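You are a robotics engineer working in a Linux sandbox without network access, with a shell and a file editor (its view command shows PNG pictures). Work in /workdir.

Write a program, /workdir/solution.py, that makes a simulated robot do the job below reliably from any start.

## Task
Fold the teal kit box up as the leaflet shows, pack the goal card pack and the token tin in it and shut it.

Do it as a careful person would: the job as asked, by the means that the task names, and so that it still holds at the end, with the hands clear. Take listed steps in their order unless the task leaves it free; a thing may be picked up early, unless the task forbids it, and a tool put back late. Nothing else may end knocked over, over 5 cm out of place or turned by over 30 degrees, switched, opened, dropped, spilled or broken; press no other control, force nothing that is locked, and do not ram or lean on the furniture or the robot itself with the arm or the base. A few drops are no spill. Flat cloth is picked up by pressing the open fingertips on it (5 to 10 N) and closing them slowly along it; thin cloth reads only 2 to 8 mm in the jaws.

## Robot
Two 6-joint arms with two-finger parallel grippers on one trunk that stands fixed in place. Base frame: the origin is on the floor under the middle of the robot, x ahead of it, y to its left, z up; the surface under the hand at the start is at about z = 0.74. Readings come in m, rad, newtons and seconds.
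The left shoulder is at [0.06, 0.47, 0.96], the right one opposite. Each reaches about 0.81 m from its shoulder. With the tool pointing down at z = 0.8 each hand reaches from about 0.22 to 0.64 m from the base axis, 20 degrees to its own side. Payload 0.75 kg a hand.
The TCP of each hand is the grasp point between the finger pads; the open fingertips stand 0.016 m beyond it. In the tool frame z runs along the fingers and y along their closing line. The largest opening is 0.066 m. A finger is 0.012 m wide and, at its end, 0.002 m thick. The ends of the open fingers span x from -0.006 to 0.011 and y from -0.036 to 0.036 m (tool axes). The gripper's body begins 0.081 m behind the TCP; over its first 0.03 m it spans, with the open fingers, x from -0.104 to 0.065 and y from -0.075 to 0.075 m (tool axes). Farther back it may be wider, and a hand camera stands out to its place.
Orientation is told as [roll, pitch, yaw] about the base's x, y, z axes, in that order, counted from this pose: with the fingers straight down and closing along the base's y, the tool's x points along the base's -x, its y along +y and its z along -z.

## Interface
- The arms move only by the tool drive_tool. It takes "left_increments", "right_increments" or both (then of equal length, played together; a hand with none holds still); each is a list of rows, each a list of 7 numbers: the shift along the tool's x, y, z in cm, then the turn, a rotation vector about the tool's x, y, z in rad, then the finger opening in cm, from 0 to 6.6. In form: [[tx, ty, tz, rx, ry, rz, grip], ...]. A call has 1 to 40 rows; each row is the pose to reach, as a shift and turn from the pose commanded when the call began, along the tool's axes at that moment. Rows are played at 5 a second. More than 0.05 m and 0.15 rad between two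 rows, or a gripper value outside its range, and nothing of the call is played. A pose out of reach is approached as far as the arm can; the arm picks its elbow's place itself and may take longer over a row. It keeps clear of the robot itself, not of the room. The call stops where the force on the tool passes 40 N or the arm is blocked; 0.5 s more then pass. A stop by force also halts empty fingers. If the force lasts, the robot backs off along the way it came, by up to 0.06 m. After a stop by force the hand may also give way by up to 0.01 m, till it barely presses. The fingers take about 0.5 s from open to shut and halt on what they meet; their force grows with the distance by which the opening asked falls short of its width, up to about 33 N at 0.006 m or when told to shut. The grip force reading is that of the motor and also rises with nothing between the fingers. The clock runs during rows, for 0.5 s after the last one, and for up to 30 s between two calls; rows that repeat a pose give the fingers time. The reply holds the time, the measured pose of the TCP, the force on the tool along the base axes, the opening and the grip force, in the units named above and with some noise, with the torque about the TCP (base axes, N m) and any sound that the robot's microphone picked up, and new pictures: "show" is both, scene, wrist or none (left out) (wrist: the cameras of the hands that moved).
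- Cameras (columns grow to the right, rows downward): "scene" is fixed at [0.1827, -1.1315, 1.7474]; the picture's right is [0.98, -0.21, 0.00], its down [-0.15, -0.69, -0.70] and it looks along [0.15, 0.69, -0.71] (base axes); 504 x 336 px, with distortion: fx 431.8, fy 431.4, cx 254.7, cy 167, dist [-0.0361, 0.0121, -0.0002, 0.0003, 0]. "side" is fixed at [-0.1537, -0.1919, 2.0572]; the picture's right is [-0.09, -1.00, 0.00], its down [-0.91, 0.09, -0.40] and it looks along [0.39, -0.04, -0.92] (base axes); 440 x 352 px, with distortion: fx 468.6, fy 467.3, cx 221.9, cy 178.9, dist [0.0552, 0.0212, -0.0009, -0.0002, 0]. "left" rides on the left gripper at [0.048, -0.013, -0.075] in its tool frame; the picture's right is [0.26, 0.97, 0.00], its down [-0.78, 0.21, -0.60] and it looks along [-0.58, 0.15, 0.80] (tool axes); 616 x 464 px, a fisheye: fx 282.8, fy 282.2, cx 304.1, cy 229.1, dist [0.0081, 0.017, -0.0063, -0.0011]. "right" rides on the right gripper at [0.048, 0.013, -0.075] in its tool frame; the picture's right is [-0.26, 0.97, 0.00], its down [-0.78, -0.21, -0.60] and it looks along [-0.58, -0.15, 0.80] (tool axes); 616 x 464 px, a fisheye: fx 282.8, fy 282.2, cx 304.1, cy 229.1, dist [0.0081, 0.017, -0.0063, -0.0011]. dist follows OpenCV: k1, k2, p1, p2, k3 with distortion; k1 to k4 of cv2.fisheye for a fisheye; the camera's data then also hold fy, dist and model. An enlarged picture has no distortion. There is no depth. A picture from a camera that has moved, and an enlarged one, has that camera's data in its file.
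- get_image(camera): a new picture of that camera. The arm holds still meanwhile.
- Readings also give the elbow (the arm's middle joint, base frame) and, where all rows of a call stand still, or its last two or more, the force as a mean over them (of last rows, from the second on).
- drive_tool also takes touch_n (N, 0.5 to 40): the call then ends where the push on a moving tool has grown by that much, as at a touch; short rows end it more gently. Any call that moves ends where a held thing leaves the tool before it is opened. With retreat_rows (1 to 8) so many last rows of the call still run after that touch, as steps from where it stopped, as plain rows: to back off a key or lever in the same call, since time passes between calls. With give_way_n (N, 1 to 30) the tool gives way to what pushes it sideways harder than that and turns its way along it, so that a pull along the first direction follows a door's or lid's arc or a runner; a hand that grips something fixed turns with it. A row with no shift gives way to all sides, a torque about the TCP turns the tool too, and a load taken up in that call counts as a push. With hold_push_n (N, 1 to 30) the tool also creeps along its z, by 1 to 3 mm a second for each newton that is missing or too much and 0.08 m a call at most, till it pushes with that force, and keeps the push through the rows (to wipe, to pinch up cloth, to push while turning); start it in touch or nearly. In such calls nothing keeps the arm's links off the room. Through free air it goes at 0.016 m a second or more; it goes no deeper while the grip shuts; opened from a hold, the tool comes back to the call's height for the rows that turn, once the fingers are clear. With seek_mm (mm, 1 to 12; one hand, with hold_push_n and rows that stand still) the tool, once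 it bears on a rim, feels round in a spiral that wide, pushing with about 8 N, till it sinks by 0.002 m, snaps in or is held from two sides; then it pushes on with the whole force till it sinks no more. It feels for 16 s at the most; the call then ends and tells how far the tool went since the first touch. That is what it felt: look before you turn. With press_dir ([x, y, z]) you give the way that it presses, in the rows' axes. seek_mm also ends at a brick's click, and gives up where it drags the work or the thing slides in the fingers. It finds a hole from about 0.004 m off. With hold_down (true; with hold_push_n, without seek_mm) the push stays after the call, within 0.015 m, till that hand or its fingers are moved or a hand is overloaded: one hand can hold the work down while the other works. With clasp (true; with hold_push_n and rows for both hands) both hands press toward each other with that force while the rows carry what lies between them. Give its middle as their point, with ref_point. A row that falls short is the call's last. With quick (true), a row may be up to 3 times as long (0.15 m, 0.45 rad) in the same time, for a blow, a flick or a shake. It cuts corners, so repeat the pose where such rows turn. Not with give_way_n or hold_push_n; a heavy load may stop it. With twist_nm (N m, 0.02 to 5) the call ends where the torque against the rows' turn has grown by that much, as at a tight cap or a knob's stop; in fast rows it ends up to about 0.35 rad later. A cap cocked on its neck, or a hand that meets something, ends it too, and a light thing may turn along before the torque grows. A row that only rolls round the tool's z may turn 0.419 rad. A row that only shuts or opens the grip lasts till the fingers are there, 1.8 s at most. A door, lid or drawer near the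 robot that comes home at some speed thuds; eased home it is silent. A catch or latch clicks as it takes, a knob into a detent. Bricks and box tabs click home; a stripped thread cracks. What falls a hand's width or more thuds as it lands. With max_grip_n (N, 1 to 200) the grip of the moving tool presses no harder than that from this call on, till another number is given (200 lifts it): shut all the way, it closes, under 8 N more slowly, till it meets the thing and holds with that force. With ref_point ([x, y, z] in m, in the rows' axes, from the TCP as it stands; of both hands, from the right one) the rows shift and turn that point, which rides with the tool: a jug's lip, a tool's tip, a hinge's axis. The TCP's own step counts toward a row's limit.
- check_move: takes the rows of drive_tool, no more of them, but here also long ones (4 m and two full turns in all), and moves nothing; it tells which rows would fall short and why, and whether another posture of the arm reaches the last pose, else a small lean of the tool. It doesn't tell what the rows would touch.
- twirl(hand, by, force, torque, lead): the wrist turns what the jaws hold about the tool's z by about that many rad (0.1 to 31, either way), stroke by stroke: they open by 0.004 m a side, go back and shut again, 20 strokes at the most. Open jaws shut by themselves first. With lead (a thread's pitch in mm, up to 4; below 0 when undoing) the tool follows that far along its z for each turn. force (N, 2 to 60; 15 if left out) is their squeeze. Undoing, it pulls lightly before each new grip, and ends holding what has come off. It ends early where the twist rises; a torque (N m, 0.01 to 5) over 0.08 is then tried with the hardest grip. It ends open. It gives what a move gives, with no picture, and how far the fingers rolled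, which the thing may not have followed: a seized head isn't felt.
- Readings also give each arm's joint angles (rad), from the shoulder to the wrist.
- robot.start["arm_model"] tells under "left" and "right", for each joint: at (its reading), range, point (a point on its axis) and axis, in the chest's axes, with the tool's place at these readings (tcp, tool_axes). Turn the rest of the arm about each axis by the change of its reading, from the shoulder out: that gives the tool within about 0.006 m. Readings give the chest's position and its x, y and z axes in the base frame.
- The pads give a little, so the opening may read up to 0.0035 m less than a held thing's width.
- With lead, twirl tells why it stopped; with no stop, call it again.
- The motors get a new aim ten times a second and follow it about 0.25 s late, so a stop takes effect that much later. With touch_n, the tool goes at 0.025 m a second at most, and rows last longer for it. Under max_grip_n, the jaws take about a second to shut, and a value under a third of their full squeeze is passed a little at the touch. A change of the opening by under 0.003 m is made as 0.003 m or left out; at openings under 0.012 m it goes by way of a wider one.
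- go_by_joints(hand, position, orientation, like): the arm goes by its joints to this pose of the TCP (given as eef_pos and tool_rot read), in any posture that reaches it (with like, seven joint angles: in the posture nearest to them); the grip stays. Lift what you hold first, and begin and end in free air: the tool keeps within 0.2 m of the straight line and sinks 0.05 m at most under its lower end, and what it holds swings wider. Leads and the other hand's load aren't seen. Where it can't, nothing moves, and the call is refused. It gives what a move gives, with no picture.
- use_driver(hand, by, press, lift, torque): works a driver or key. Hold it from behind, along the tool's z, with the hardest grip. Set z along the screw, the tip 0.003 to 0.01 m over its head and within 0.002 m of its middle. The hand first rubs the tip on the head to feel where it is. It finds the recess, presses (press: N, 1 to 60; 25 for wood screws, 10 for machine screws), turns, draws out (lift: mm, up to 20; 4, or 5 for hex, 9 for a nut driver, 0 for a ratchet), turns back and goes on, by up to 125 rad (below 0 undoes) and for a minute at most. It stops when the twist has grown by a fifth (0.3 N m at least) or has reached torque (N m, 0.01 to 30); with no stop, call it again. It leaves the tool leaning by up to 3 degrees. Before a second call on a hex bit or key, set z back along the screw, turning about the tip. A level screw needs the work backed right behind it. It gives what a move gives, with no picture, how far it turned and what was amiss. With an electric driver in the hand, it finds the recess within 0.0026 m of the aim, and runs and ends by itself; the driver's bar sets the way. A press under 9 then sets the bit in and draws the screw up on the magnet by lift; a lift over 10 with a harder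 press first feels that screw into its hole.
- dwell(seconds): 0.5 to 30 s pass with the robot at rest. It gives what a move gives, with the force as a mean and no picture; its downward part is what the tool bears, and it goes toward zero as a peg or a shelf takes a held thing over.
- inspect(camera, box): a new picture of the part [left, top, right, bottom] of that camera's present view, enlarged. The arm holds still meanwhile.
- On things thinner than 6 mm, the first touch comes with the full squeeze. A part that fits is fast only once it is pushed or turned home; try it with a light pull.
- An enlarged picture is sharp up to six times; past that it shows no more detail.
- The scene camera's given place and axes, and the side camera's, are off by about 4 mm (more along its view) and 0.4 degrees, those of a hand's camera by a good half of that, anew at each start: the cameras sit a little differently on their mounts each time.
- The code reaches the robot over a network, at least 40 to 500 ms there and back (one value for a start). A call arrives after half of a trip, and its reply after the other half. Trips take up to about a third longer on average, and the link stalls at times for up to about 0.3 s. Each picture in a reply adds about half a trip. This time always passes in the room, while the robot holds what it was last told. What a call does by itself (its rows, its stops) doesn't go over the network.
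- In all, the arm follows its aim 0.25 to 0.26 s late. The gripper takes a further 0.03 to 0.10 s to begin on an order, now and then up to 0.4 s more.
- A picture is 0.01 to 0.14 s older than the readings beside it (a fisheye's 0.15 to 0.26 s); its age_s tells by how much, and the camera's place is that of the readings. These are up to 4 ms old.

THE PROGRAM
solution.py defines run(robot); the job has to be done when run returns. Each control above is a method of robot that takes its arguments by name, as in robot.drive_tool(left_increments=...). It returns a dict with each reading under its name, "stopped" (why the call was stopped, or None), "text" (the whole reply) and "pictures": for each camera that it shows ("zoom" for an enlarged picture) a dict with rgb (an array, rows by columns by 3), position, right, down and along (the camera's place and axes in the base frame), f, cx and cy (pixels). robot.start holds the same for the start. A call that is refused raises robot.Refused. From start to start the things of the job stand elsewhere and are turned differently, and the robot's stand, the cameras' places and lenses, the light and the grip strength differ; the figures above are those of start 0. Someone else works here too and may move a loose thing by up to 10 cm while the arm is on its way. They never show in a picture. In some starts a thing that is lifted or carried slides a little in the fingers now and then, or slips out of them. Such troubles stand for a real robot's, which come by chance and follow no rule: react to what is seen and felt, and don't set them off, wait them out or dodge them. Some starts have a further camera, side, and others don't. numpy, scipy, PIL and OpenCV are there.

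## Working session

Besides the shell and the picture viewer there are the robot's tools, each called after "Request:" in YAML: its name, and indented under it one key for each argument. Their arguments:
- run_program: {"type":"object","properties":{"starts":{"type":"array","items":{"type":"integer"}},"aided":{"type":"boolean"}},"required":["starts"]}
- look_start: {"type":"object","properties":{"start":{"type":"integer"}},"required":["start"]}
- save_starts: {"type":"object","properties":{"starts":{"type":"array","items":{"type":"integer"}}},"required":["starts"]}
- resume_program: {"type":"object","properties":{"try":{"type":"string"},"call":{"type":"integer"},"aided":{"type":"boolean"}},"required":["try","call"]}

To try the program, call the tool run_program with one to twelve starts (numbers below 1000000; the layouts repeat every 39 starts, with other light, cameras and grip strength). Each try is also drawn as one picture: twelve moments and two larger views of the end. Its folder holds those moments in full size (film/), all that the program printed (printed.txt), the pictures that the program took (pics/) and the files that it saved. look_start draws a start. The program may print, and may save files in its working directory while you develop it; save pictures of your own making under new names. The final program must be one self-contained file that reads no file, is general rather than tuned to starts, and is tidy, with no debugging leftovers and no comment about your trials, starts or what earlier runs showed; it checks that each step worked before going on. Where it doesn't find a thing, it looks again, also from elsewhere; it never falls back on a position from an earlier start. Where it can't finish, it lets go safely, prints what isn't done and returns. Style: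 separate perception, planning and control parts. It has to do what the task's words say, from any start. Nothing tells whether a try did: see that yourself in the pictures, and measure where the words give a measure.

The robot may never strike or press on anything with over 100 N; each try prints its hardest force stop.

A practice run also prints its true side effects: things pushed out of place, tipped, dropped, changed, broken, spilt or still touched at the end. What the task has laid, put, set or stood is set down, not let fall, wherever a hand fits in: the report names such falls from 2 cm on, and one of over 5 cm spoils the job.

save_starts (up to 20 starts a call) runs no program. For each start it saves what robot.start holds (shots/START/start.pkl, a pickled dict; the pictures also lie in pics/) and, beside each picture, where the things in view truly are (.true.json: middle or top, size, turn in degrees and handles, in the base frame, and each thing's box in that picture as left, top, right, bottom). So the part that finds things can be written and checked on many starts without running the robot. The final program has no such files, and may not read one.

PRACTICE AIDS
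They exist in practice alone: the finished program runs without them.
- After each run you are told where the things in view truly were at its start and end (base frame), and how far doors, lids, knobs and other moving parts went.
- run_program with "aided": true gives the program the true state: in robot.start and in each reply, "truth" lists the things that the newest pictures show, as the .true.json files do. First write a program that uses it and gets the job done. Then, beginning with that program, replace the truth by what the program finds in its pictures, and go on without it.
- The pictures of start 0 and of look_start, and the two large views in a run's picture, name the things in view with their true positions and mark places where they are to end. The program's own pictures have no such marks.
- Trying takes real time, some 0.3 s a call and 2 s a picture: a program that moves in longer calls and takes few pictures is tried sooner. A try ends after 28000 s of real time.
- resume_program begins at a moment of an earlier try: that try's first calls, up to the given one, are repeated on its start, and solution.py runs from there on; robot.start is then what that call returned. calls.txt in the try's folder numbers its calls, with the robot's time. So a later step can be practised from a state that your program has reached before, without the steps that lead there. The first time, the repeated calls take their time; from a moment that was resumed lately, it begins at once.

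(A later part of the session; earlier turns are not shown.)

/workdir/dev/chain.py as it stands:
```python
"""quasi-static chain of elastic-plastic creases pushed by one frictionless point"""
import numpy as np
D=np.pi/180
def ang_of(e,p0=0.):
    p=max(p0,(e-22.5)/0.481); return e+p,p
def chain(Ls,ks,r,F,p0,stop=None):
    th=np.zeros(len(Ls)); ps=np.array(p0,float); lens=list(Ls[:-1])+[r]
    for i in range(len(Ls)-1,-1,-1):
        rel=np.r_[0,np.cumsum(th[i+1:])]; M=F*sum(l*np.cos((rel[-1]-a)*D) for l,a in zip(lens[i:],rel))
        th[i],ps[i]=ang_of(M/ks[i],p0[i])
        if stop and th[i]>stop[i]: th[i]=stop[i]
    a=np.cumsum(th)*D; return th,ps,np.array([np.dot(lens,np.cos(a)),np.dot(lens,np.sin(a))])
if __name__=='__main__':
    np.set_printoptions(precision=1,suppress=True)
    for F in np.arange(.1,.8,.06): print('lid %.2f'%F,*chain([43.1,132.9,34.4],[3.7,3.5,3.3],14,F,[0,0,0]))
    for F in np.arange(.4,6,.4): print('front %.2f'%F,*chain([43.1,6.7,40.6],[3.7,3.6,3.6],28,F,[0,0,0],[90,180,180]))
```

```bash
cd /workdir; cat solution.py; echo ------; cat dev/arm2.py; echo ------; cat dev/base.py
```

```text
import sys; sys.path.insert(0,'/workdir/dev')
from steps import *
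def run(robot):
    sys.stdout=open('out.txt','w',buffering=1); b=Exp(robot); b.angles={'lid':24,**TRAY,'left lid wing':70,'right lid wing':95,'lid flap':95}
    carry(b,(0.305,-0.06),-25); wing(b,-1,185); carry(b,(0.33,-0.04),0); b.mark('w4')
    backup(b); b.mark('b1'); shut(b)
------
from arm0 import *
import os,copy,time,sys,model
DRY=os.getcwd()=='/tmp/dry'
np.set_printoptions(precision=1,suppress=True,linewidth=170)
CAL0={'left':np.array([0.35,0.07,-0.07,-0.97,0.07,-0.41])*D,'right':np.array([-0.99,0.82,-1.04,1.05,2.01,0.67])*D}
KP=np.array([43,265,227,10.4,37,10.4])*1.3
L,Rt='left','right'
def att(head,lean=0,side=0):
    return Rz(head*D)@Rx(side*D)@Ry(-lean*D)@R0
class W:
    """waypoint: tool point pt (mm, tool) at place (mm, box), attitude R (box), grip mm, force F (N, box), v mm/row, w rad/row"""
    def __init__(s,at=None,R=None,pt=None,g=None,F=None,v=20,w=0.08,n=1): s.at,s.R,s.pt,s.g,s.F,s.v,s.w,s.n=at,R,pt,g,F,v,w,n
class Exp(Bot):
    def __init__(s,robot,cal=CAL0):
        super().__init__(robot); s.cal=cal; s.sg={h:np.zeros(6) for h in s.kin}; s.qd={}; s.des={}; s.T={}; s.ref={}
        s.lpt={h:np.array([3.,0,16]) for h in s.kin}; s.load={h:np.zeros(3) for h in s.kin}; s.states={}; s.t0=time.time()
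        s.truth(robot.start); s.resumed=None
        if os.path.exists('/workdir/dev/state.pkl') and robot.start['t']>1:
            st=pickle.load(open('/workdir/dev/state.pkl','rb')); k=min(st,key=lambda t:abs(t-robot.start['t'])); print('resume',k,robot.start['t']); s.__dict__.update(copy.deepcopy(st[k])); s.states={t:v for t,v in st.items() if t<=k}
        else: s.setbox()
    def rec(s,r,tag): super().rec(r,tag); s.truth(r)
    def mark(s,name=''):
        s.resumed=name
        s.states[s.last['t']]=copy.deepcopy({k:getattr(s,k) for k in('cmd','grip','sg','qd','des','ref','T','c','Rb','load','lpt','resumed')}); pickle.dump(s.states,open('state.pkl','wb')); print('mark',name,s.last['t'],'wall %.0f'%(time.time()-s.t0))
    def truth(s,r):
        for t in r.get('truth',[]): s.T[t['name'].replace('teal kit box ','')]=t
    def setbox(s):
        b=s.T['teal kit box']; s.c=np.array([*b['centre'][:2],0.74]); yaw=b['yaw']*D
        s.Rb=Rz(yaw)
    def ang(s,*names):
        b=s.T['teal kit box']; now={t['name'].replace('teal kit box ','') for t in s.last.get('truth',[])}
        d=s.Rb.T@(np.array(b['centre'])-s.c)*1000
        return ' '.join('%s=%s%s'%(''.join(w[0] for w in n.split()),s.T.get(n,{}).get('now'),'' if n in now else '?') for n in names)+' box %d %d %d y%d t%d'%(*d.round(),b['yaw'],b['tilt'])
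    def err(s,h,q,F,pt):
        p,R,J,P=s.kin[h].fk(q,True); hand=p-R[:,2]*0.12
        M=np.array([np.cross(hand-P[j],[0,0,-1])@J[3:,j] for j in range(6)])
        sag=np.array([0,0.04,0.032,0.12,0.15,0])*M
        fr=np.array([0.0017,0.002+0.028*abs(M[1]),0.0075,0.003,0.003,0.003])
        return sag-fr*s.sg[h]-J.T@np.r_[F,np.cross(R@pt/1000,F)]/KP
    def true(s,h): return s.kin[h].fk(s.q(h)+s.cal[h])
    def tip(s,h,pt=None):
        p,R=s.true(h); return s.Rb.T@(p+R@np.array(s.lpt[h] if pt is None else pt)/1000-s.c)*1000
    def aim(s,h,pt=None):
        p,R=s.des[h]; return s.Rb.T@(p+R@np.array(s.lpt[h] if pt is None else pt)/1000-s.c)*1000
    def init(s,h,p,R,like=None):
        s.joints(h,p,R); s.qd[h]=s.kin[h].ik(p,R,s.q(h)); s.des[h]=s.kin[h].fk(s.qd[h]+s.cal[h]); s.ref[h]=s.qd[h].copy(); s.load[h]=np.zeros(3)
    def plan(s,h,ways):
        out=[]; p0,Rc=s.des[h]; g=s.grip[h]; F0=s.load[h]; pt=s.lpt[h]
        for k in ways:
            pt=pt if k.pt is None else np.array(k.pt,float); a=p0+Rc@pt/1000
            R=Rc if k.R is None else s.Rb@k.R; b=a if k.at is None else s.c+s.Rb@np.array(k.at,float)/1000
            F=F0 if k.F is None else s.Rb@np.array(k.F,float); g=g if k.g is None else k.g/1000; d=logr(Rc.T@R)
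            n=int(max(k.n,np.ceil(max(np.linalg.norm(b-a)*1000/k.v,np.linalg.norm(d)/k.w,np.linalg.norm((F-F0)*[1,1,.5])/3.5)-1e-6)))
            k.used=n
            for i in range(1,n+1):
                t=i/n; Ri=Rc@rv(d*t); out.append((a+(b-a)*t-Ri@pt/1000,Ri,g,F0+(F-F0)*t,pt))
            p0,Rc,F0=out[-1][0],R,F
        return out
    def move(s,**kw):
        ways={h:kw.pop(h) for h in list(kw) if h in s.kin}; paths={h:s.plan(h,w) for h,w in ways.items()}
        if len(ways)==2 and len(ways[L])==len(ways[Rt]):
            for a,b in zip(ways[L],ways[Rt]): a.n=b.n=max(a.used,b.used)
            paths={h:s.plan(h,w) for h,w in ways.items()}
        n=max(map(len,paths.values())); C={}; sing=None
        if DRY: s.check(paths,n)
        else: s.save()
        for h,path in paths.items():
            path=path+[path[-1]]*(n-len(path)); K=s.kin[h]; C[h]=[]; q=s.qd[h]
            for p,R,g,F,pt in path:
                q=K.ik(p,R,q+s.cal[h])-s.cal[h]
                assert np.linalg.norm(K.fk(q+s.cal[h])[0]-p)<1e-3 and q[2]>0.1 and (q>K.rng[:,0]+.03).all() and (q<K.rng[:,1]-.03).all(),('reach',h,p*1000,q/D)
                m=np.abs(q-s.ref[h])>0.002; s.sg[h]=np.where(m,np.sign(q-s.ref[h]),s.sg[h]); s.ref[h]=np.where(m,q,s.ref[h])
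                C[h].append((*K.fk(q-s.err(h,q,F,pt)),g))
                if DRY and abs(q[4])<12*D: sing=round(q[4]/D)
            s.qd[h]=q; s.des[h]=path[-1][:2]; s.load[h]=F; s.lpt[h]=pt
        if sing is not None: print('   CLEAR singular',s.last['t'],sing)
        for i in range(0,n,40):
            r=s.rows({h:c[i:i+40] for h,c in C.items()},**(kw if i+40>=n else {}))
            ex=[l for l in r['text'].split('\n') if (':' not in l[:45] or l.startswith('stopped') or 'heard' in l) and 'allow a turn' not in l and l]
            if r['stopped'] or ex: print('!!',r['t'],str(r['stopped'])[:70],str(ex)[:150])
            if r['stopped']: raise SystemExit
        return r
    def check(s,paths,n):
        m={}
        for i in sorted(set(range(0,n,2))|{n-1}):
            X={}
            for h in s.des:
                p,R,g=(paths[h][min(i,len(paths[h])-1)][:3] if h in paths else (*s.des[h],s.grip[h])); X[h]={k:P@R.T+p*1000 for k,P in model.hand(g*1000).items()}
            A={h:np.vstack(list(x.values())) for h,x in X.items()}; d={'hands':model.cKDTree(A[L]).query(A[Rt][::2],distance_upper_bound=40)[0].min()}
            for h in paths:
                P=A[h]; d[h[0]+'-plate']=np.hypot(np.maximum(P[:,0]-170,0),np.maximum(np.abs(P[:,2]-811.5)-21.5,0)).min(); d[h[0]+'-table']=X[h]['body'][:,2].min()-740
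                T=model.frames(getattr(s,'angles',{})); Y=(X[h]['body']-s.c*1000)@s.Rb
                for k in T: d[h[0]+'-'+k]=model.pdist(Y,T,k)
            for k,v in d.items(): m[k]=min(m.get(k,99),v)
            if d['hands']<12 and d['hands']==m['hands']:
                dd,ii=model.cKDTree(A[L]).query(A[Rt][::2]); j=dd.argmin(); loc=lambda h,x: ((x-(paths[h][min(i,len(paths[h])-1)][0] if h in paths else s.des[h][0])*1000)@(paths[h][min(i,len(paths[h])-1)][1] if h in paths else s.des[h][1])).round()
                where='row %d/%d left %s right %s'%(i,n,loc(L,A[L][ii[j]]),loc(Rt,A[Rt][::2][j]))
        bad={k:round(v) for k,v in m.items() if v<12}
        new=bad!=getattr(s,'bad',None); s.bad=bad
        if bad and new: print('   CLEAR %.1f'%s.last['t'],bad,where if 'hands' in bad else '')
    def missing(s,h):
        p,R,J,_=s.kin[h].fk(s.qd[h],True); Jp=J[:3]+np.cross(J[3:].T,R@s.lpt[h]/1000).T
        if DRY: return np.zeros(3)
        return s.Rb.T@np.linalg.solve((Jp/KP)@Jp.T+np.eye(3)*3e-4,s.Rb@(s.aim(h)-s.tip(h))/1000)
    def go(s,h,*ways,**kw): return s.move(**{h:list(ways)},**kw)
    def look(s,r): s.truth(r); s.last=dict(s.last,truth=r.get('truth',[])); return r
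    def zoom(s,cam,uvw,half):
        p=load_pic('/workdir/shots/0/pics/000_%s.png'%cam)
        c=proj(p,s.c+s.Rb@np.array(uvw)/1000); return s.look(s.r.inspect(camera=cam,box=[int(c[0]-half*1.3),int(c[1]-half),int(c[0]+half*1.3),int(c[1]+half)]))
    def pic(s,cam): return s.look(s.r.get_image(camera=cam))
    def st(s,tag,hs,*names):
        print(tag,*['%s %s e%s F%s'%(h[0],s.tip(h),s.tip(h)-s.aim(h),np.round(-s.Rb.T@s.last[h+'_force']).astype(int)) for h in hs],s.ang(*names))
------
import numpy as np, cv2, json, pickle
from scipy.spatial.transform import Rotation as Rot
R0=np.diag([-1.,1,-1])
def rot_of(rpy): return Rot.from_euler('xyz',rpy).as_matrix()@R0
def rpy_of(R): return Rot.from_matrix(R@R0).as_euler('xyz')
def rv(v): return Rot.from_rotvec(v).as_matrix()
def logr(R): return Rot.from_matrix(R).as_rotvec()
def Rz(a): return rv([0,0,a])
def Rx(a): return rv([a,0,0])
def Ry(a): return rv([0,a,0])
D=np.pi/180
def load_pic(path):
    j=json.load(open(path[:-4]+'.json'))
    p={k:(np.array(v) if isinstance(v,list) else v) for k,v in j.items()}
    p['rgb']=cv2.imread(path)[...,::-1].copy(); return p
def camR(p): return np.array([p['right'],p['down'],p['along']]).T
def proj_cam(p,X):
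    X=np.asarray(X,float); x,y,z=X[...,0],X[...,1],X[...,2]
    m=p.get('model'); fx=p['f']; fy=p.get('fy',fx)
    if m=='fisheye':
        r=np.hypot(x,y)+1e-12; t=np.arctan2(r,z); k=p['dist']; t2=t*t
        d=t*(1+t2*(k[0]+t2*(k[1]+t2*(k[2]+t2*k[3]))))/r
        a,b=x*d,y*d
    else:
        a,b=x/z,y/z
        if m=='radial':
            k=p['dist']; r2=a*a+b*b; g=1+r2*(k[0]+r2*(k[1]+r2*k[4]))
            a,b=a*g+2*k[2]*a*b+k[3]*(r2+2*a*a), b*g+k[2]*(r2+2*b*b)+2*k[3]*a*b
    return np.stack([fx*a+p['cx'],fy*b+p['cy']],-1)
def proj(p,X): return proj_cam(p,(np.asarray(X)-p['position'])@camR(p))
def ray_cam(p,uv):
    uv=np.asarray(uv,float); fx=p['f']; fy=p.get('fy',fx); m=p.get('model')
    a=(uv[...,0]-p['cx'])/fx; b=(uv[...,1]-p['cy'])/fy
    if m=='fisheye':
        d=np.hypot(a,b)+1e-12; t=d.copy(); k=p['dist']
        for _ in range(8):
            t2=t*t; t=d/(1+t2*(k[0]+t2*(k[1]+t2*(k[2]+t2*k[3]))))
        return np.stack([a/d*np.sin(t),b/d*np.sin(t),np.cos(t)],-1)
    x,y=a.copy(),b.copy()
    if m=='radial':
        k=p['dist']
        for _ in range(8):
            r2=x*x+y*y; g=1+r2*(k[0]+r2*(k[1]+r2*k[4]))
            x,y=(a-2*k[2]*x*y-k[3]*(r2+2*x*x))/g,(b-k[2]*(r2+2*y*y)-2*k[3]*x*y)/g
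    v=np.stack([x,y,np.ones_like(x)],-1); return v/np.linalg.norm(v,axis=-1,keepdims=True)
def ray(p,uv): return ray_cam(p,uv)@camR(p).T
def on_plane(p,uv,z):
    d=ray(p,uv); return p['position']+d*((z-p['position'][2])/d[...,2])[...,None]
```

```bash
cd /workdir; cat dev/steps.py
```

```text
from arm2 import *
H=(9,0,16); UP=(3,0,16)
def rel(b,c,yaw):
    return b.Rb.T@(np.array([*c,0.74])-b.c)*1000,b.Rb.T@Rz(yaw*D)
import chain
def drag(b,c,yaw,F=8,pl=(0,35),pr=(0,-110)):
    b.pic('scene'); b.setbox(); P={L:np.array([*pl,2.]),Rt:np.array([*pr,2.])}; A={L:att(-90,25),Rt:att(90,30)}
    b.move(**{h:[W(P[h]+[0,0,80],A[h],H,0,w=0.12),W(P[h]+[0,0,7],v=12),W(P[h],v=3),W(F=(0,0,-F))] for h in P})
    t,Q=rel(b,c,yaw); d=logr(Q); ways={h:[] for h in P}; n=int(max(np.linalg.norm(t+Q@P[h]-P[h]) for h in P)/8)+1
    for h in P:
        e=t+Q@P[h]-P[h]; f=e/(np.linalg.norm(e)+1e-9)*F*0.3
        ways[h]=[W(t*i/n+rv(d*i/n)@P[h],rv(d*i/n)@A[h],F=f+[0,0,-F]) for i in range(1,n+1)]
    b.move(**ways); b.move(**{h:[W(F=(0,0,0)),W(t+Q@P[h]+[0,0,80],v=15)] for h in P})
    if DRY: b.T['teal kit box'].update(centre=[*c,.741],yaw=yaw); b.r.start['truth'][0].update(b.T['teal kit box'])
    b.setbox(); print('box now',b.c*1000,b.T['teal kit box']['yaw'])
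def el(th): return th if th<22.5 else 22.5+0.325*(th-22.5)
def precrease(b,top=72):
    S=lambda t: b.st(t,(L,Rt),'back wall','lid','lid flap'); b.setbox(); P=(3,33,16); u=30; hold=np.array([-55,98,2.])
    arc=lambda t:(u,114.7+147*np.cos(t*D),147*np.sin(t*D)-3)
    b.move(left=[W((u,200,110),att(0,0,-20),P,66,w=0.12),W((u,305,60),att(0,0,-55),w=0.1),W((u,300,-14),v=8),W((u,262,-14),v=8)],
           right=[W(hold+[0,-60,80],att(90,42),H,0,w=0.12),W(hold+[0,0,30]),W(hold+[0,0,8],v=12),W(hold,v=3),W(F=(0,0,-14))]); S('under')
    b.go(L,*[W(arc(t),v=10) for t in np.linspace(0,top,13)]); S('top'); b.pic('scene'); S('top')
    b.go(L,*[W(arc(t),v=14) for t in np.linspace(top,25,7)],W((u,305,70),v=12),W((u,305,150),att(0,0,-20))); S('free')
    b.angles={'lid':33}
    b.go(Rt,W(F=(0,0,0)),W(hold+[0,0,30],v=12),W((0,-60,100),att(0,0,30),g=66,w=0.12)); b.pic('scene'); S('done')
def rock(b,u=0):
    arc=lambda t:(u,114.7+40*np.cos(t*D),2+40*np.sin(t*D))
    return [W((u,140,110),att(-90,5),UP,0,w=0.12),W(arc(50),v=15),*[W(arc(t),v=5) for t in(35,20,7)],W(F=(0,0,-2))],[W(F=(0,0,0)),*[W(arc(t),v=5) for t in(25,45)],W((u,140,70),v=15)]
OTHER={L:Rt,Rt:L}; PRESS=15
def swing(b,h,P,e0,e1,r,rho,k,angles,S,back,zmin=0):
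    """push a panel round its hinge P; e0/e1: its direction at 0/90 degrees"""
    P,e0,e1=(np.array(x,float) for x in(P,e0,e1)); res=np.zeros(3)
    def ax(t): e=e0*np.cos(t*D)+e1*np.sin(t*D); n=e1*np.cos(t*D)-e0*np.sin(t*D); return np.array([e,n,np.cross(e0,e1)])
    at=lambda t: np.maximum(P+np.array([r,-rho-1.35,0])@ax(t),[-1e3,-1e3,zmin])
    F=lambda t: (res+[0,k*el(t)/r,0])@ax(t)
    hold=lambda f: W(F=(-.5*f[0],-.5*f[1],-PRESS))
    for t in angles:
        b.move(**{h:[W(at(t),F=F(t),v=3)],OTHER[h]:[hold(F(t))]}); S('%d'%t+' res %s'%res)
        if not DRY and b.tip(OTHER[h])[2]>9: print('holder lifted'); raise SystemExit
        res+=0.7*ax(t)@b.missing(h); res*=min(1,6/(np.linalg.norm(res)+1e-9))
    ts=np.linspace(t,back,4)[1:]; fs=[F(x)*f for x,f in zip(ts,(.55,.25,0))]
    return {h:[W(at(x),F=f,v=4) for x,f in zip(ts,fs)],OTHER[h]:[hold(f) for f in fs]}
def side(b,s,top=158,r=32):
    name='right side' if s>0 else 'left side'; S=lambda t: b.st(t,(L,Rt),name,name[:-4]+'front ear'); b.setbox()
    P=(3,-35,4); A=att(s*27,0,57); hold=np.array([-s*30,10,2.]); V=-58; u0=s*122; Z=8
    down,up=rock(b)
    b.move(left=down,right=[W((s*143,V-36,110),A,P,66,w=0.12)]); S('rocked'); b.angles.update(rock=11,lid=18)
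    b.go(Rt,W((s*143,V-36,30),v=15),W((s*142,V-34,Z+3),v=8),W((u0,V,Z),v=8)); b.pic('right'); S('in'); b.angles.update(rock=0,lid=23)
    b.go(L,*up,W(hold+[0,0,60],att(-90,20),(9,0,16),66),W(hold+[0,0,28],v=12),W(hold,v=4),W(F=(0,0,-PRESS))); S('held')
    back=swing(b,Rt,(s*84,V,1.35),(s,0,0),(0,0,1),r,8,3.6,(30,45,60,75,90,105,120,135,148,top,top),S,80,Z)
    b.pic('right'); S('top'); b.move(**back); b.angles[name]=90
    b.move(left=[W(F=(0,0,0)),W(hold+[0,0,80],v=12)],right=[W((s*125,V,40),v=6),W((s*125,V,100))]); b.pic('right'); S('done')
def lean(head,by,az): return rv(np.array([-np.sin(az*D),np.cos(az*D),0])*by*D)@att(head)
HOLD={(1,-1):((-40,55),lean(0,20,90)),(-1,-1):((-30,95),lean(-45,22,80)),(1,1):((0,-130),lean(0,28,-90)),(-1,1):((0,-130),lean(0,28,-90))}
def ear(b,s,f,top=145,r=30,z=30,sa=84):
    """f=-1 front, +1 back"""
    h=Rt if f<0 else L; o=OTHER[h]; head=-90*s*f
    name=('right' if s>0 else 'left')+(' front ear' if f<0 else ' back ear'); S=lambda t: b.st(t,(L,Rt),name,name.split()[0]+' side'); b.setbox()
    a=np.array([s*np.cos(sa*D),0,np.sin(sa*D)]); H=np.array([s*84,f*68.2,1.35])+a*z
    at=lambda t: H+rv(a*s*f*t*D)@[0,f*r,0]; way=lambda t,**k: W(at(t),att(head+s*f*t),v=6,w=0.12,**k)
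    hold=np.array([*HOLD[s,f][0],2.]); mid=b.aim(h)*0+at(0)+[0,0,60]
    b.go(o,W(hold+[0,0,80],HOLD[s,f][1],(3,0,16),0,w=0.13),W(hold+[0,0,10],v=15),W(hold,v=4),W(F=(0,0,-PRESS)))
    b.go(h,W(mid,att(0),(3,0,10),30,w=0.13),W(mid,att(head),w=0.13),W(at(0)+[0,0,20]),W(at(0),v=8),W()); b.pic(h); S('held')
    b.go(h,W(g=0,n=4)); S('pinch %.1f'%(b.last[h+'_width']*1000))
    for ts in((15,30,45),(60,75,90),(105,120,135,top)): b.go(h,*map(way,ts)); S('%d %.1f'%(ts[-1],b.last[h+'_width']*1000))
    b.pic(h); S('top'); b.angles[name]=76
    b.go(h,*map(way,(125,105,82)),W(g=20,n=3),W(at(82)+[0,0,70],v=12)); b.pic(h); S('free')
    b.go(o,W(F=(0,0,0)),W(hold+[0,0,80],v=12)); S('done')
def ears(b):
    for f in(-1,1):
        for s in(1,-1): ear(b,s,f); b.mark('ear%d%d'%(s,f))
        if f<0: b.go(Rt,W((0,-150,100),att(0),w=0.13))
FH=np.array([35,30,2.]); FA=lean(-80,26,80)
FN=('front wall','wall top','inner wall','right front ear','left front ear','right side')
def follow(b,h,steps,S,lim=6):
    """steps: (tag, W) with model forces; trims the load between them"""
    res=np.zeros(3)
    for tag,w in steps:
        w.F=np.array(w.F,float)+res
        b.move(**{h:[w],OTHER[h]:[W(F=(-.5*w.F[0],-.5*w.F[1],-PRESS))]}); S('%s w%.0f res %s'%(tag,b.last[h+'_width']*1000,res))
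        res+=0.6*b.missing(h); res*=min(1,lim/(np.linalg.norm(res)+1e-9))
def fchain(th0,th1,th2,r):
    d=lambda a: np.array([0,-np.cos(a*D),np.sin(a*D)]); psi=th0+th1+th2
    return np.array([0,-71.6,1.35])+43.1*d(th0)+6.7*d(th0+th1)+r*d(psi), np.array([0,np.sin(psi*D),np.cos(psi*D)])
MY=120
def front1(b):
    S=lambda t: b.st(t,(L,Rt),*FN); b.setbox(); P=(3,-33,16); A=att(0,0,57); down,up=rock(b)
    b.move(left=down,right=[W((0,-170,110),att(0,0,20),P,66,w=0.13),W((0,-205,70),A,w=0.13)]); S('rocked'); b.angles.update(rock=13,lid=18)
    b.go(Rt,W((0,-200,38),v=12),W((0,-141,28),v=10)); b.pic('right'); S('in'); b.angles.update(rock=0,lid=23)
    b.go(L,*up,W((0,170,130))); S('rest')
    b.go(Rt,*[W((0,-141,28),A,(3,-w/2,16),w) for w in(55,44,33,22,12)],W((0,-141,28),A,(3,-1,16),0,n=4)); S('pinch %.1f'%(b.last['right_width']*1000))
    def way(a,c,d,f=1): return W(fchain(a,c,d,19.6)[0],att(0,0,90-a-c-d),(3,0,16),F=(0,0,-f*MY/43),v=4,w=0.1)
    for k in((8,28,16),(3,50,20),(2,75,22),(2,95,22)): b.go(Rt,way(*k)); S(str(k))
    b.pic('right'); S('top')
    b.go(Rt,way(2,75,12,.5),way(2,52,4,0),W(g=30,n=3)); S('open')
    b.go(Rt,W(b.aim(Rt)+[0,-25,40],v=10)); b.pic('right'); S('free')
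def front2(b,r=29,r2=30):
    S=lambda t: b.st(t,(L,Rt),*FN); b.setbox(); P=(3,-33,16); A=att(0,0,57); down,up=rock(b)
    b.move(left=down,right=[W((0,-175,110),A,P,66,w=0.13),W((0,-175,70))]); S('rocked'); b.angles.update(rock=13,lid=18)
    b.go(Rt,W((0,-98,18),v=10)); b.pic('right'); S('in'); b.angles.update(rock=0,lid=23)
    b.go(L,*up,W(FH+[0,0,80],FA,(3,0,16),0,w=0.13),W(FH+[0,0,28],v=12),W(FH,v=4),W(F=(0,0,-PRESS))); S('held')
    hinge=np.array([0,-71.6,1.35])
    def wall(t): e=np.array([0,-np.cos(t*D),np.sin(t*D)]); n=np.array([0,np.sin(t*D),np.cos(t*D)]); return hinge+r2*e-2*n,n
    follow(b,Rt,[('up %d'%t,W(wall(t)[0],F=wall(t)[1]*3.4*el(t)/r2,v=4)) for t in(45,60,75,88)],S,3); b.pic('right')
    def way(th1,th2,z2):
        c,n=fchain(90,th1,th2,r); c=c-1.35*n; f2=np.array([0,-73,z2]); d=c-f2; tau=np.arctan2(d[2],d[1])/D
        F=min(MY,3.6*max(0,th2-54))/r*n; arm=c-hinge; F=F+[0,max(0,MY+20-(F[1]*arm[2]-F[2]*arm[1]))/z2,0]
        return W((c+f2)/2,att(0,0,tau),(3,0,16),np.linalg.norm(d),F=F,v=4,w=0.1)
    w=way(0,50,30); w.g=58; w.at=w.at+w.R[:,1]*(58-44)/2
    steps=[('over',w)]+[(str(k),way(*k)) for k in((0,60,30),(3,75,30))]
    follow(b,Rt,steps,S,3); b.pic('right')
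def front3(b):
    S=lambda t: b.st(t+' w%.1f f%.1f'%(b.last['right_width']*1000,b.last['right_finger_force']),(L,Rt),*FN,'left side')
    b.angles.update({'front wall':90,'wall top':90,'inner wall':90})
    for v,z,tau,F in((-59,40,32,6),(-59,34,22,8),(-60,28,14,10),(-62,22,8,10),(-65,17,4,10),(-68,13,0,10)):
        b.move(right=[W((0,v,z),att(0,0,tau),g=0,F=(0,1,-F),v=2,w=0.05)],left=[W(F=(0,0,-PRESS))],max_grip_n=4); S(str(z))
    b.pic('right'); b.mark('f3')
    for n in(10,20): b.go(Rt,W(g=0,n=6),max_grip_n=n); S('squeeze %d'%n)
    b.pic('right')
    b.move(right=[W(F=(0,0,0)),W(g=30,n=4)],left=[W(F=(0,0,-PRESS))],max_grip_n=200); S('open'); b.pic('right')
    b.move(right=[W(b.aim(Rt)+[0,0,80],v=12)],left=[W(F=(0,0,0)),W(FH+[0,0,80],v=12)]); b.pic('right'); S('done')
def front4(b):
    S=lambda t: b.st(t+' w%.1f f%.1f'%(b.last['right_width']*1000,b.last['right_finger_force']),(L,Rt),*FN,'left side')
    for n in(20,25,33,33):
        r=b.go(Rt,W(g=0,n=6),max_grip_n=n); S('squeeze %d'%n)
        b.go(Rt,W(g=r['right_width']*1000+6,n=3)); S('ease')
    b.pic('right')
    b.go(Rt,W(g=0,n=6),max_grip_n=33); S('squeeze'); b.mark('f5')
    b.go(Rt,W(F=(0,0,-22))); S('down')
    b.move(right=[W(F=(0,0,0)),W(g=30,n=4)],left=[W(F=(0,0,-PRESS))],max_grip_n=200); S('open'); b.pic('right')
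    b.move(right=[W(b.aim(Rt)+[0,0,80],v=12)],left=[W(F=(0,0,0)),W(FH+[0,0,80],v=12)]); b.pic('right'); S('done')
def front5(b,u=-68):
    S=lambda t: b.st(t+' w%.1f f%.1f'%(b.last['right_width']*1000,b.last['right_finger_force']),(L,Rt),*FN,'left side')
    b.angles.update({'front wall':90,'wall top':90,'inner wall':90})
    A=lean(-90,25,180); P=(3,0,16); b.go(L,W(F=(0,0,0)),W(FH+[0,10,60],v=12),W((0,100,90)),W((u,100,95),A,P,0,w=0.12)); b.go(Rt,W(g=12,n=3)); b.go(Rt,W((-9,-68,6),lean(0,20,0),F=(0,0,0),n=3)); b.go(Rt,W(g=0,n=5),max_grip_n=25); S('leant')
    b.move(left=[W((u,-68,75)),W((u,-68,54),v=8)]); b.pic('left'); S('above')
    b.go(L,W((u,-68,47),v=2),W(F=(0,0,-6))); S('6')
    b.go(Rt,W(g=0,n=5),max_grip_n=12); S('grip 12')
    b.go(L,W((u,-68,45),F=(0,0,-12))); S('12')
    b.go(Rt,W(g=12,n=4)); S('ease')
    b.go(Rt,W(g=0,n=5),max_grip_n=20); S('grip 20')
    b.go(L,W(F=(0,0,-20))); S('20'); b.pic('left')
    b.go(Rt,W(g=30,n=4),max_grip_n=200); S('open')
    b.go(L,W(F=(0,0,0)),W((u,-68,85),v=10),W((u,40,100))); S('off')
    b.go(Rt,W((-9,-68,90),v=12)); b.pic('right'); S('done')
TRAY={'left side':88,'right side':88,'front wall':90,'wall top':90,'inner wall':90,**{a+' front ear':90 for a in('left','right')},**{a+' back ear':74 for a in('left','right')}}
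def carry(b,c,yaw):
    b.setbox(); P=np.array([0,-68,22.]); b.angles.update(rock=0,lid=24)
    b.go(Rt,W(P+[0,0,70],att(0),(3,0,16),40,w=0.13),W(P,v=12),W(g=0,n=5),max_grip_n=20); b.st('pinch %.1f'%(b.last['right_width']*1000),(Rt,))
    t,Q=rel(b,c,yaw)
    b.go(Rt,W(t+Q@P,Q@att(0),v=10,w=0.05),W(),W(g=40,n=4),W(t+Q@P+[0,0,70],v=12),max_grip_n=200)
    if DRY: b.T['teal kit box'].update(centre=[*c,.741],yaw=yaw); b.r.start['truth'][0].update(b.T['teal kit box'])
    b.pic('right'); b.setbox(); print('box now',b.c*1000,b.T['teal kit box']['yaw'])
LH=np.array([0,172,2.]); LA=att(0,0,20); LN=('lid','back wall','left lid wing','right lid wing','lid flap')
def liddown(b,u):
    arc=lambda t:(u,114.7+52*np.cos(t*D),2+52*np.sin(t*D))
    return [W(arc(40),v=12),*[W(arc(t),v=5) for t in(28,14,0)],W(F=(0,0,-PRESS))]
def lidup(b,u):
    arc=lambda t:(u,114.7+52*np.cos(t*D),2+52*np.sin(t*D))
    return [W(F=(0,0,0)),*[W(arc(t),v=5) for t in(14,28,45)],W((u,150,95),v=12)]
def wing(b,s,top,r=26,V=218,hold=0):
    S=lambda t: b.st(t,(L,Rt),*LN); b.setbox(); P=(3,30,4); A=att(-s*22,0,-57); Z=11; u0=s*109; u=0
    b.angles.update(rock=0,lid=24)
    b.move(left=[W((s*126,V+50,140),A,P,56,w=0.12),W((s*128,V+50,55),v=15),W((s*124,V+30,35),v=10),W((u0,V,Z),v=8)],right=[W((u,150,95),LA,(3,0,16),0,w=0.13)]); S('under')
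    b.angles.update(rock=18,lid=18); b.go(Rt,*liddown(b,u)); S('held'); b.pic('left')
    back=swing(b,L,(s*79.6,V,1.35),(s,0,0),(0,0,1),r,8,3.2,[t for t in(30,45,60,75,90,110,130,150,165,180,195) if t<top]+[top,top],S,95,8)
    if hold: b.rec(b.r.dwell(seconds=hold),'w')
    b.pic('left'); S('top'); b.move(**back)
    b.move(left=[W((s*100,V,60),v=6),W((s*100,V+30,130))],right=[W(F=(0,0,-PRESS))]); b.angles[('left' if s<0 else 'right')+' lid wing']=90; S('free')
    b.go(Rt,*lidup(b,u)); b.pic('left'); S('done')
def flap(b,top,r=26,hold=0):
    S=lambda t: b.st(t,(L,Rt),*LN); b.setbox(); P=(3,34,15); A=att(0,0,-57); Z=10; u=-45; U=35
    b.angles.update(rock=0,lid=24)
    b.move(left=[W((U,320,130),A,P,66,w=0.12),W((U,330,45),v=15),W((U,274,Z),v=8)],right=[W((u,150,95),LA,(3,0,16),0,w=0.13)]); S('under')
    b.angles.update(rock=18,lid=18); b.go(Rt,*liddown(b,u)); S('held'); b.pic('left')
    back=swing(b,L,(U,247.6,1.35),(0,1,0),(0,0,1),r,1,3.2,[t for t in(35,50,70,90,110,130,150,165,180,195) if t<top]+[top,top],S,100,2)
    if hold: b.rec(b.r.dwell(seconds=hold),'w')
    b.pic('left'); S('top'); b.move(**back)
    b.move(left=[W((U,270,45),v=6),W((U,290,130))],right=[W(F=(0,0,-PRESS))]); b.angles['lid flap']=90; S('free')
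    b.go(Rt,*lidup(b,u)); b.pic('left'); S('done')
def lchain(a,c,s,off=2.5):
    d=lambda t: np.array([0,np.cos(t*D),np.sin(t*D)]); n=np.array([0,-np.sin((a+c)*D),np.cos((a+c)*D)])
    return np.array([0,71.6,1.35])+43.1*d(a)+s*d(a+c)-off*n,n
BH=np.array([0,10,2.]); BA=att(-90,-42)
def backup(b,s=95):
    S=lambda t: b.st(t,(L,Rt),*LN,'wall top'); b.setbox(); P=(3,34,15); A=att(0,0,-57); b.angles.update(rock=0,lid=22)
    way=lambda a,c,f=1: W(lchain(a,c,s)[0],F=f*lchain(a,c,s)[1],v=8)
    b.move(left=[W((0,310,130),A,P,66,w=0.12),W((0,310,45),v=15),W((0,250,22),v=10),W((0,205,25),v=8)],right=[W(BH+[0,-30,90],BA,(-3,0,16),0,w=0.13),W(BH+[0,-8,12],v=12),W(BH,v=4),W(F=(0,0,-12))]); S('under')
    for k in(((0,24,0),(10,32),(25,35)),((40,37),(55,38)),((70,39),),((85,40),)): b.go(L,*[way(*x) for x in k]); S(str(k[-1]))
    b.pic('left'); S('top')
    b.go(L,way(70,35,.6),way(55,30,.3),way(40,25,0),W((0,190,110))); b.angles.update({'back wall':42,'lid':24}); b.pic('left'); S('free')
def shut(b,s=95):
    S=lambda t: b.st(t,(L,Rt),*LN,'wall top'); b.setbox()
    way=lambda a,c,f=1.2: W(lchain(a,c,s)[0],F=f*lchain(a,c,s)[1],v=8)
    b.move(left=[way(35,24,0),way(50,28,.5),way(65,34),way(80,40)],right=[W(F=(0,0,-12))]); S('up')
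    b.go(Rt,W(F=(0,0,0)),W(BH+[0,-10,15],v=6),W(BH+[0,-100,110],v=15)); S('out')
    for k in((86,45),(88,55),(88,65),(88,75),(89,82),(90,88),(90,92)): b.go(L,way(*k)); S(str(k))
    b.pic('right'); b.go(L,W(F=(0,0,-8))); S('press')
    b.go(L,W(F=(0,0,0)),W(b.aim(L)+[0,0,25],v=4),W(b.aim(L)+[0,60,120])); b.pic('right'); S('free')
    b.rec(b.r.dwell(seconds=10),'w'); b.pic('right'); b.pic('left'); S('later')
```

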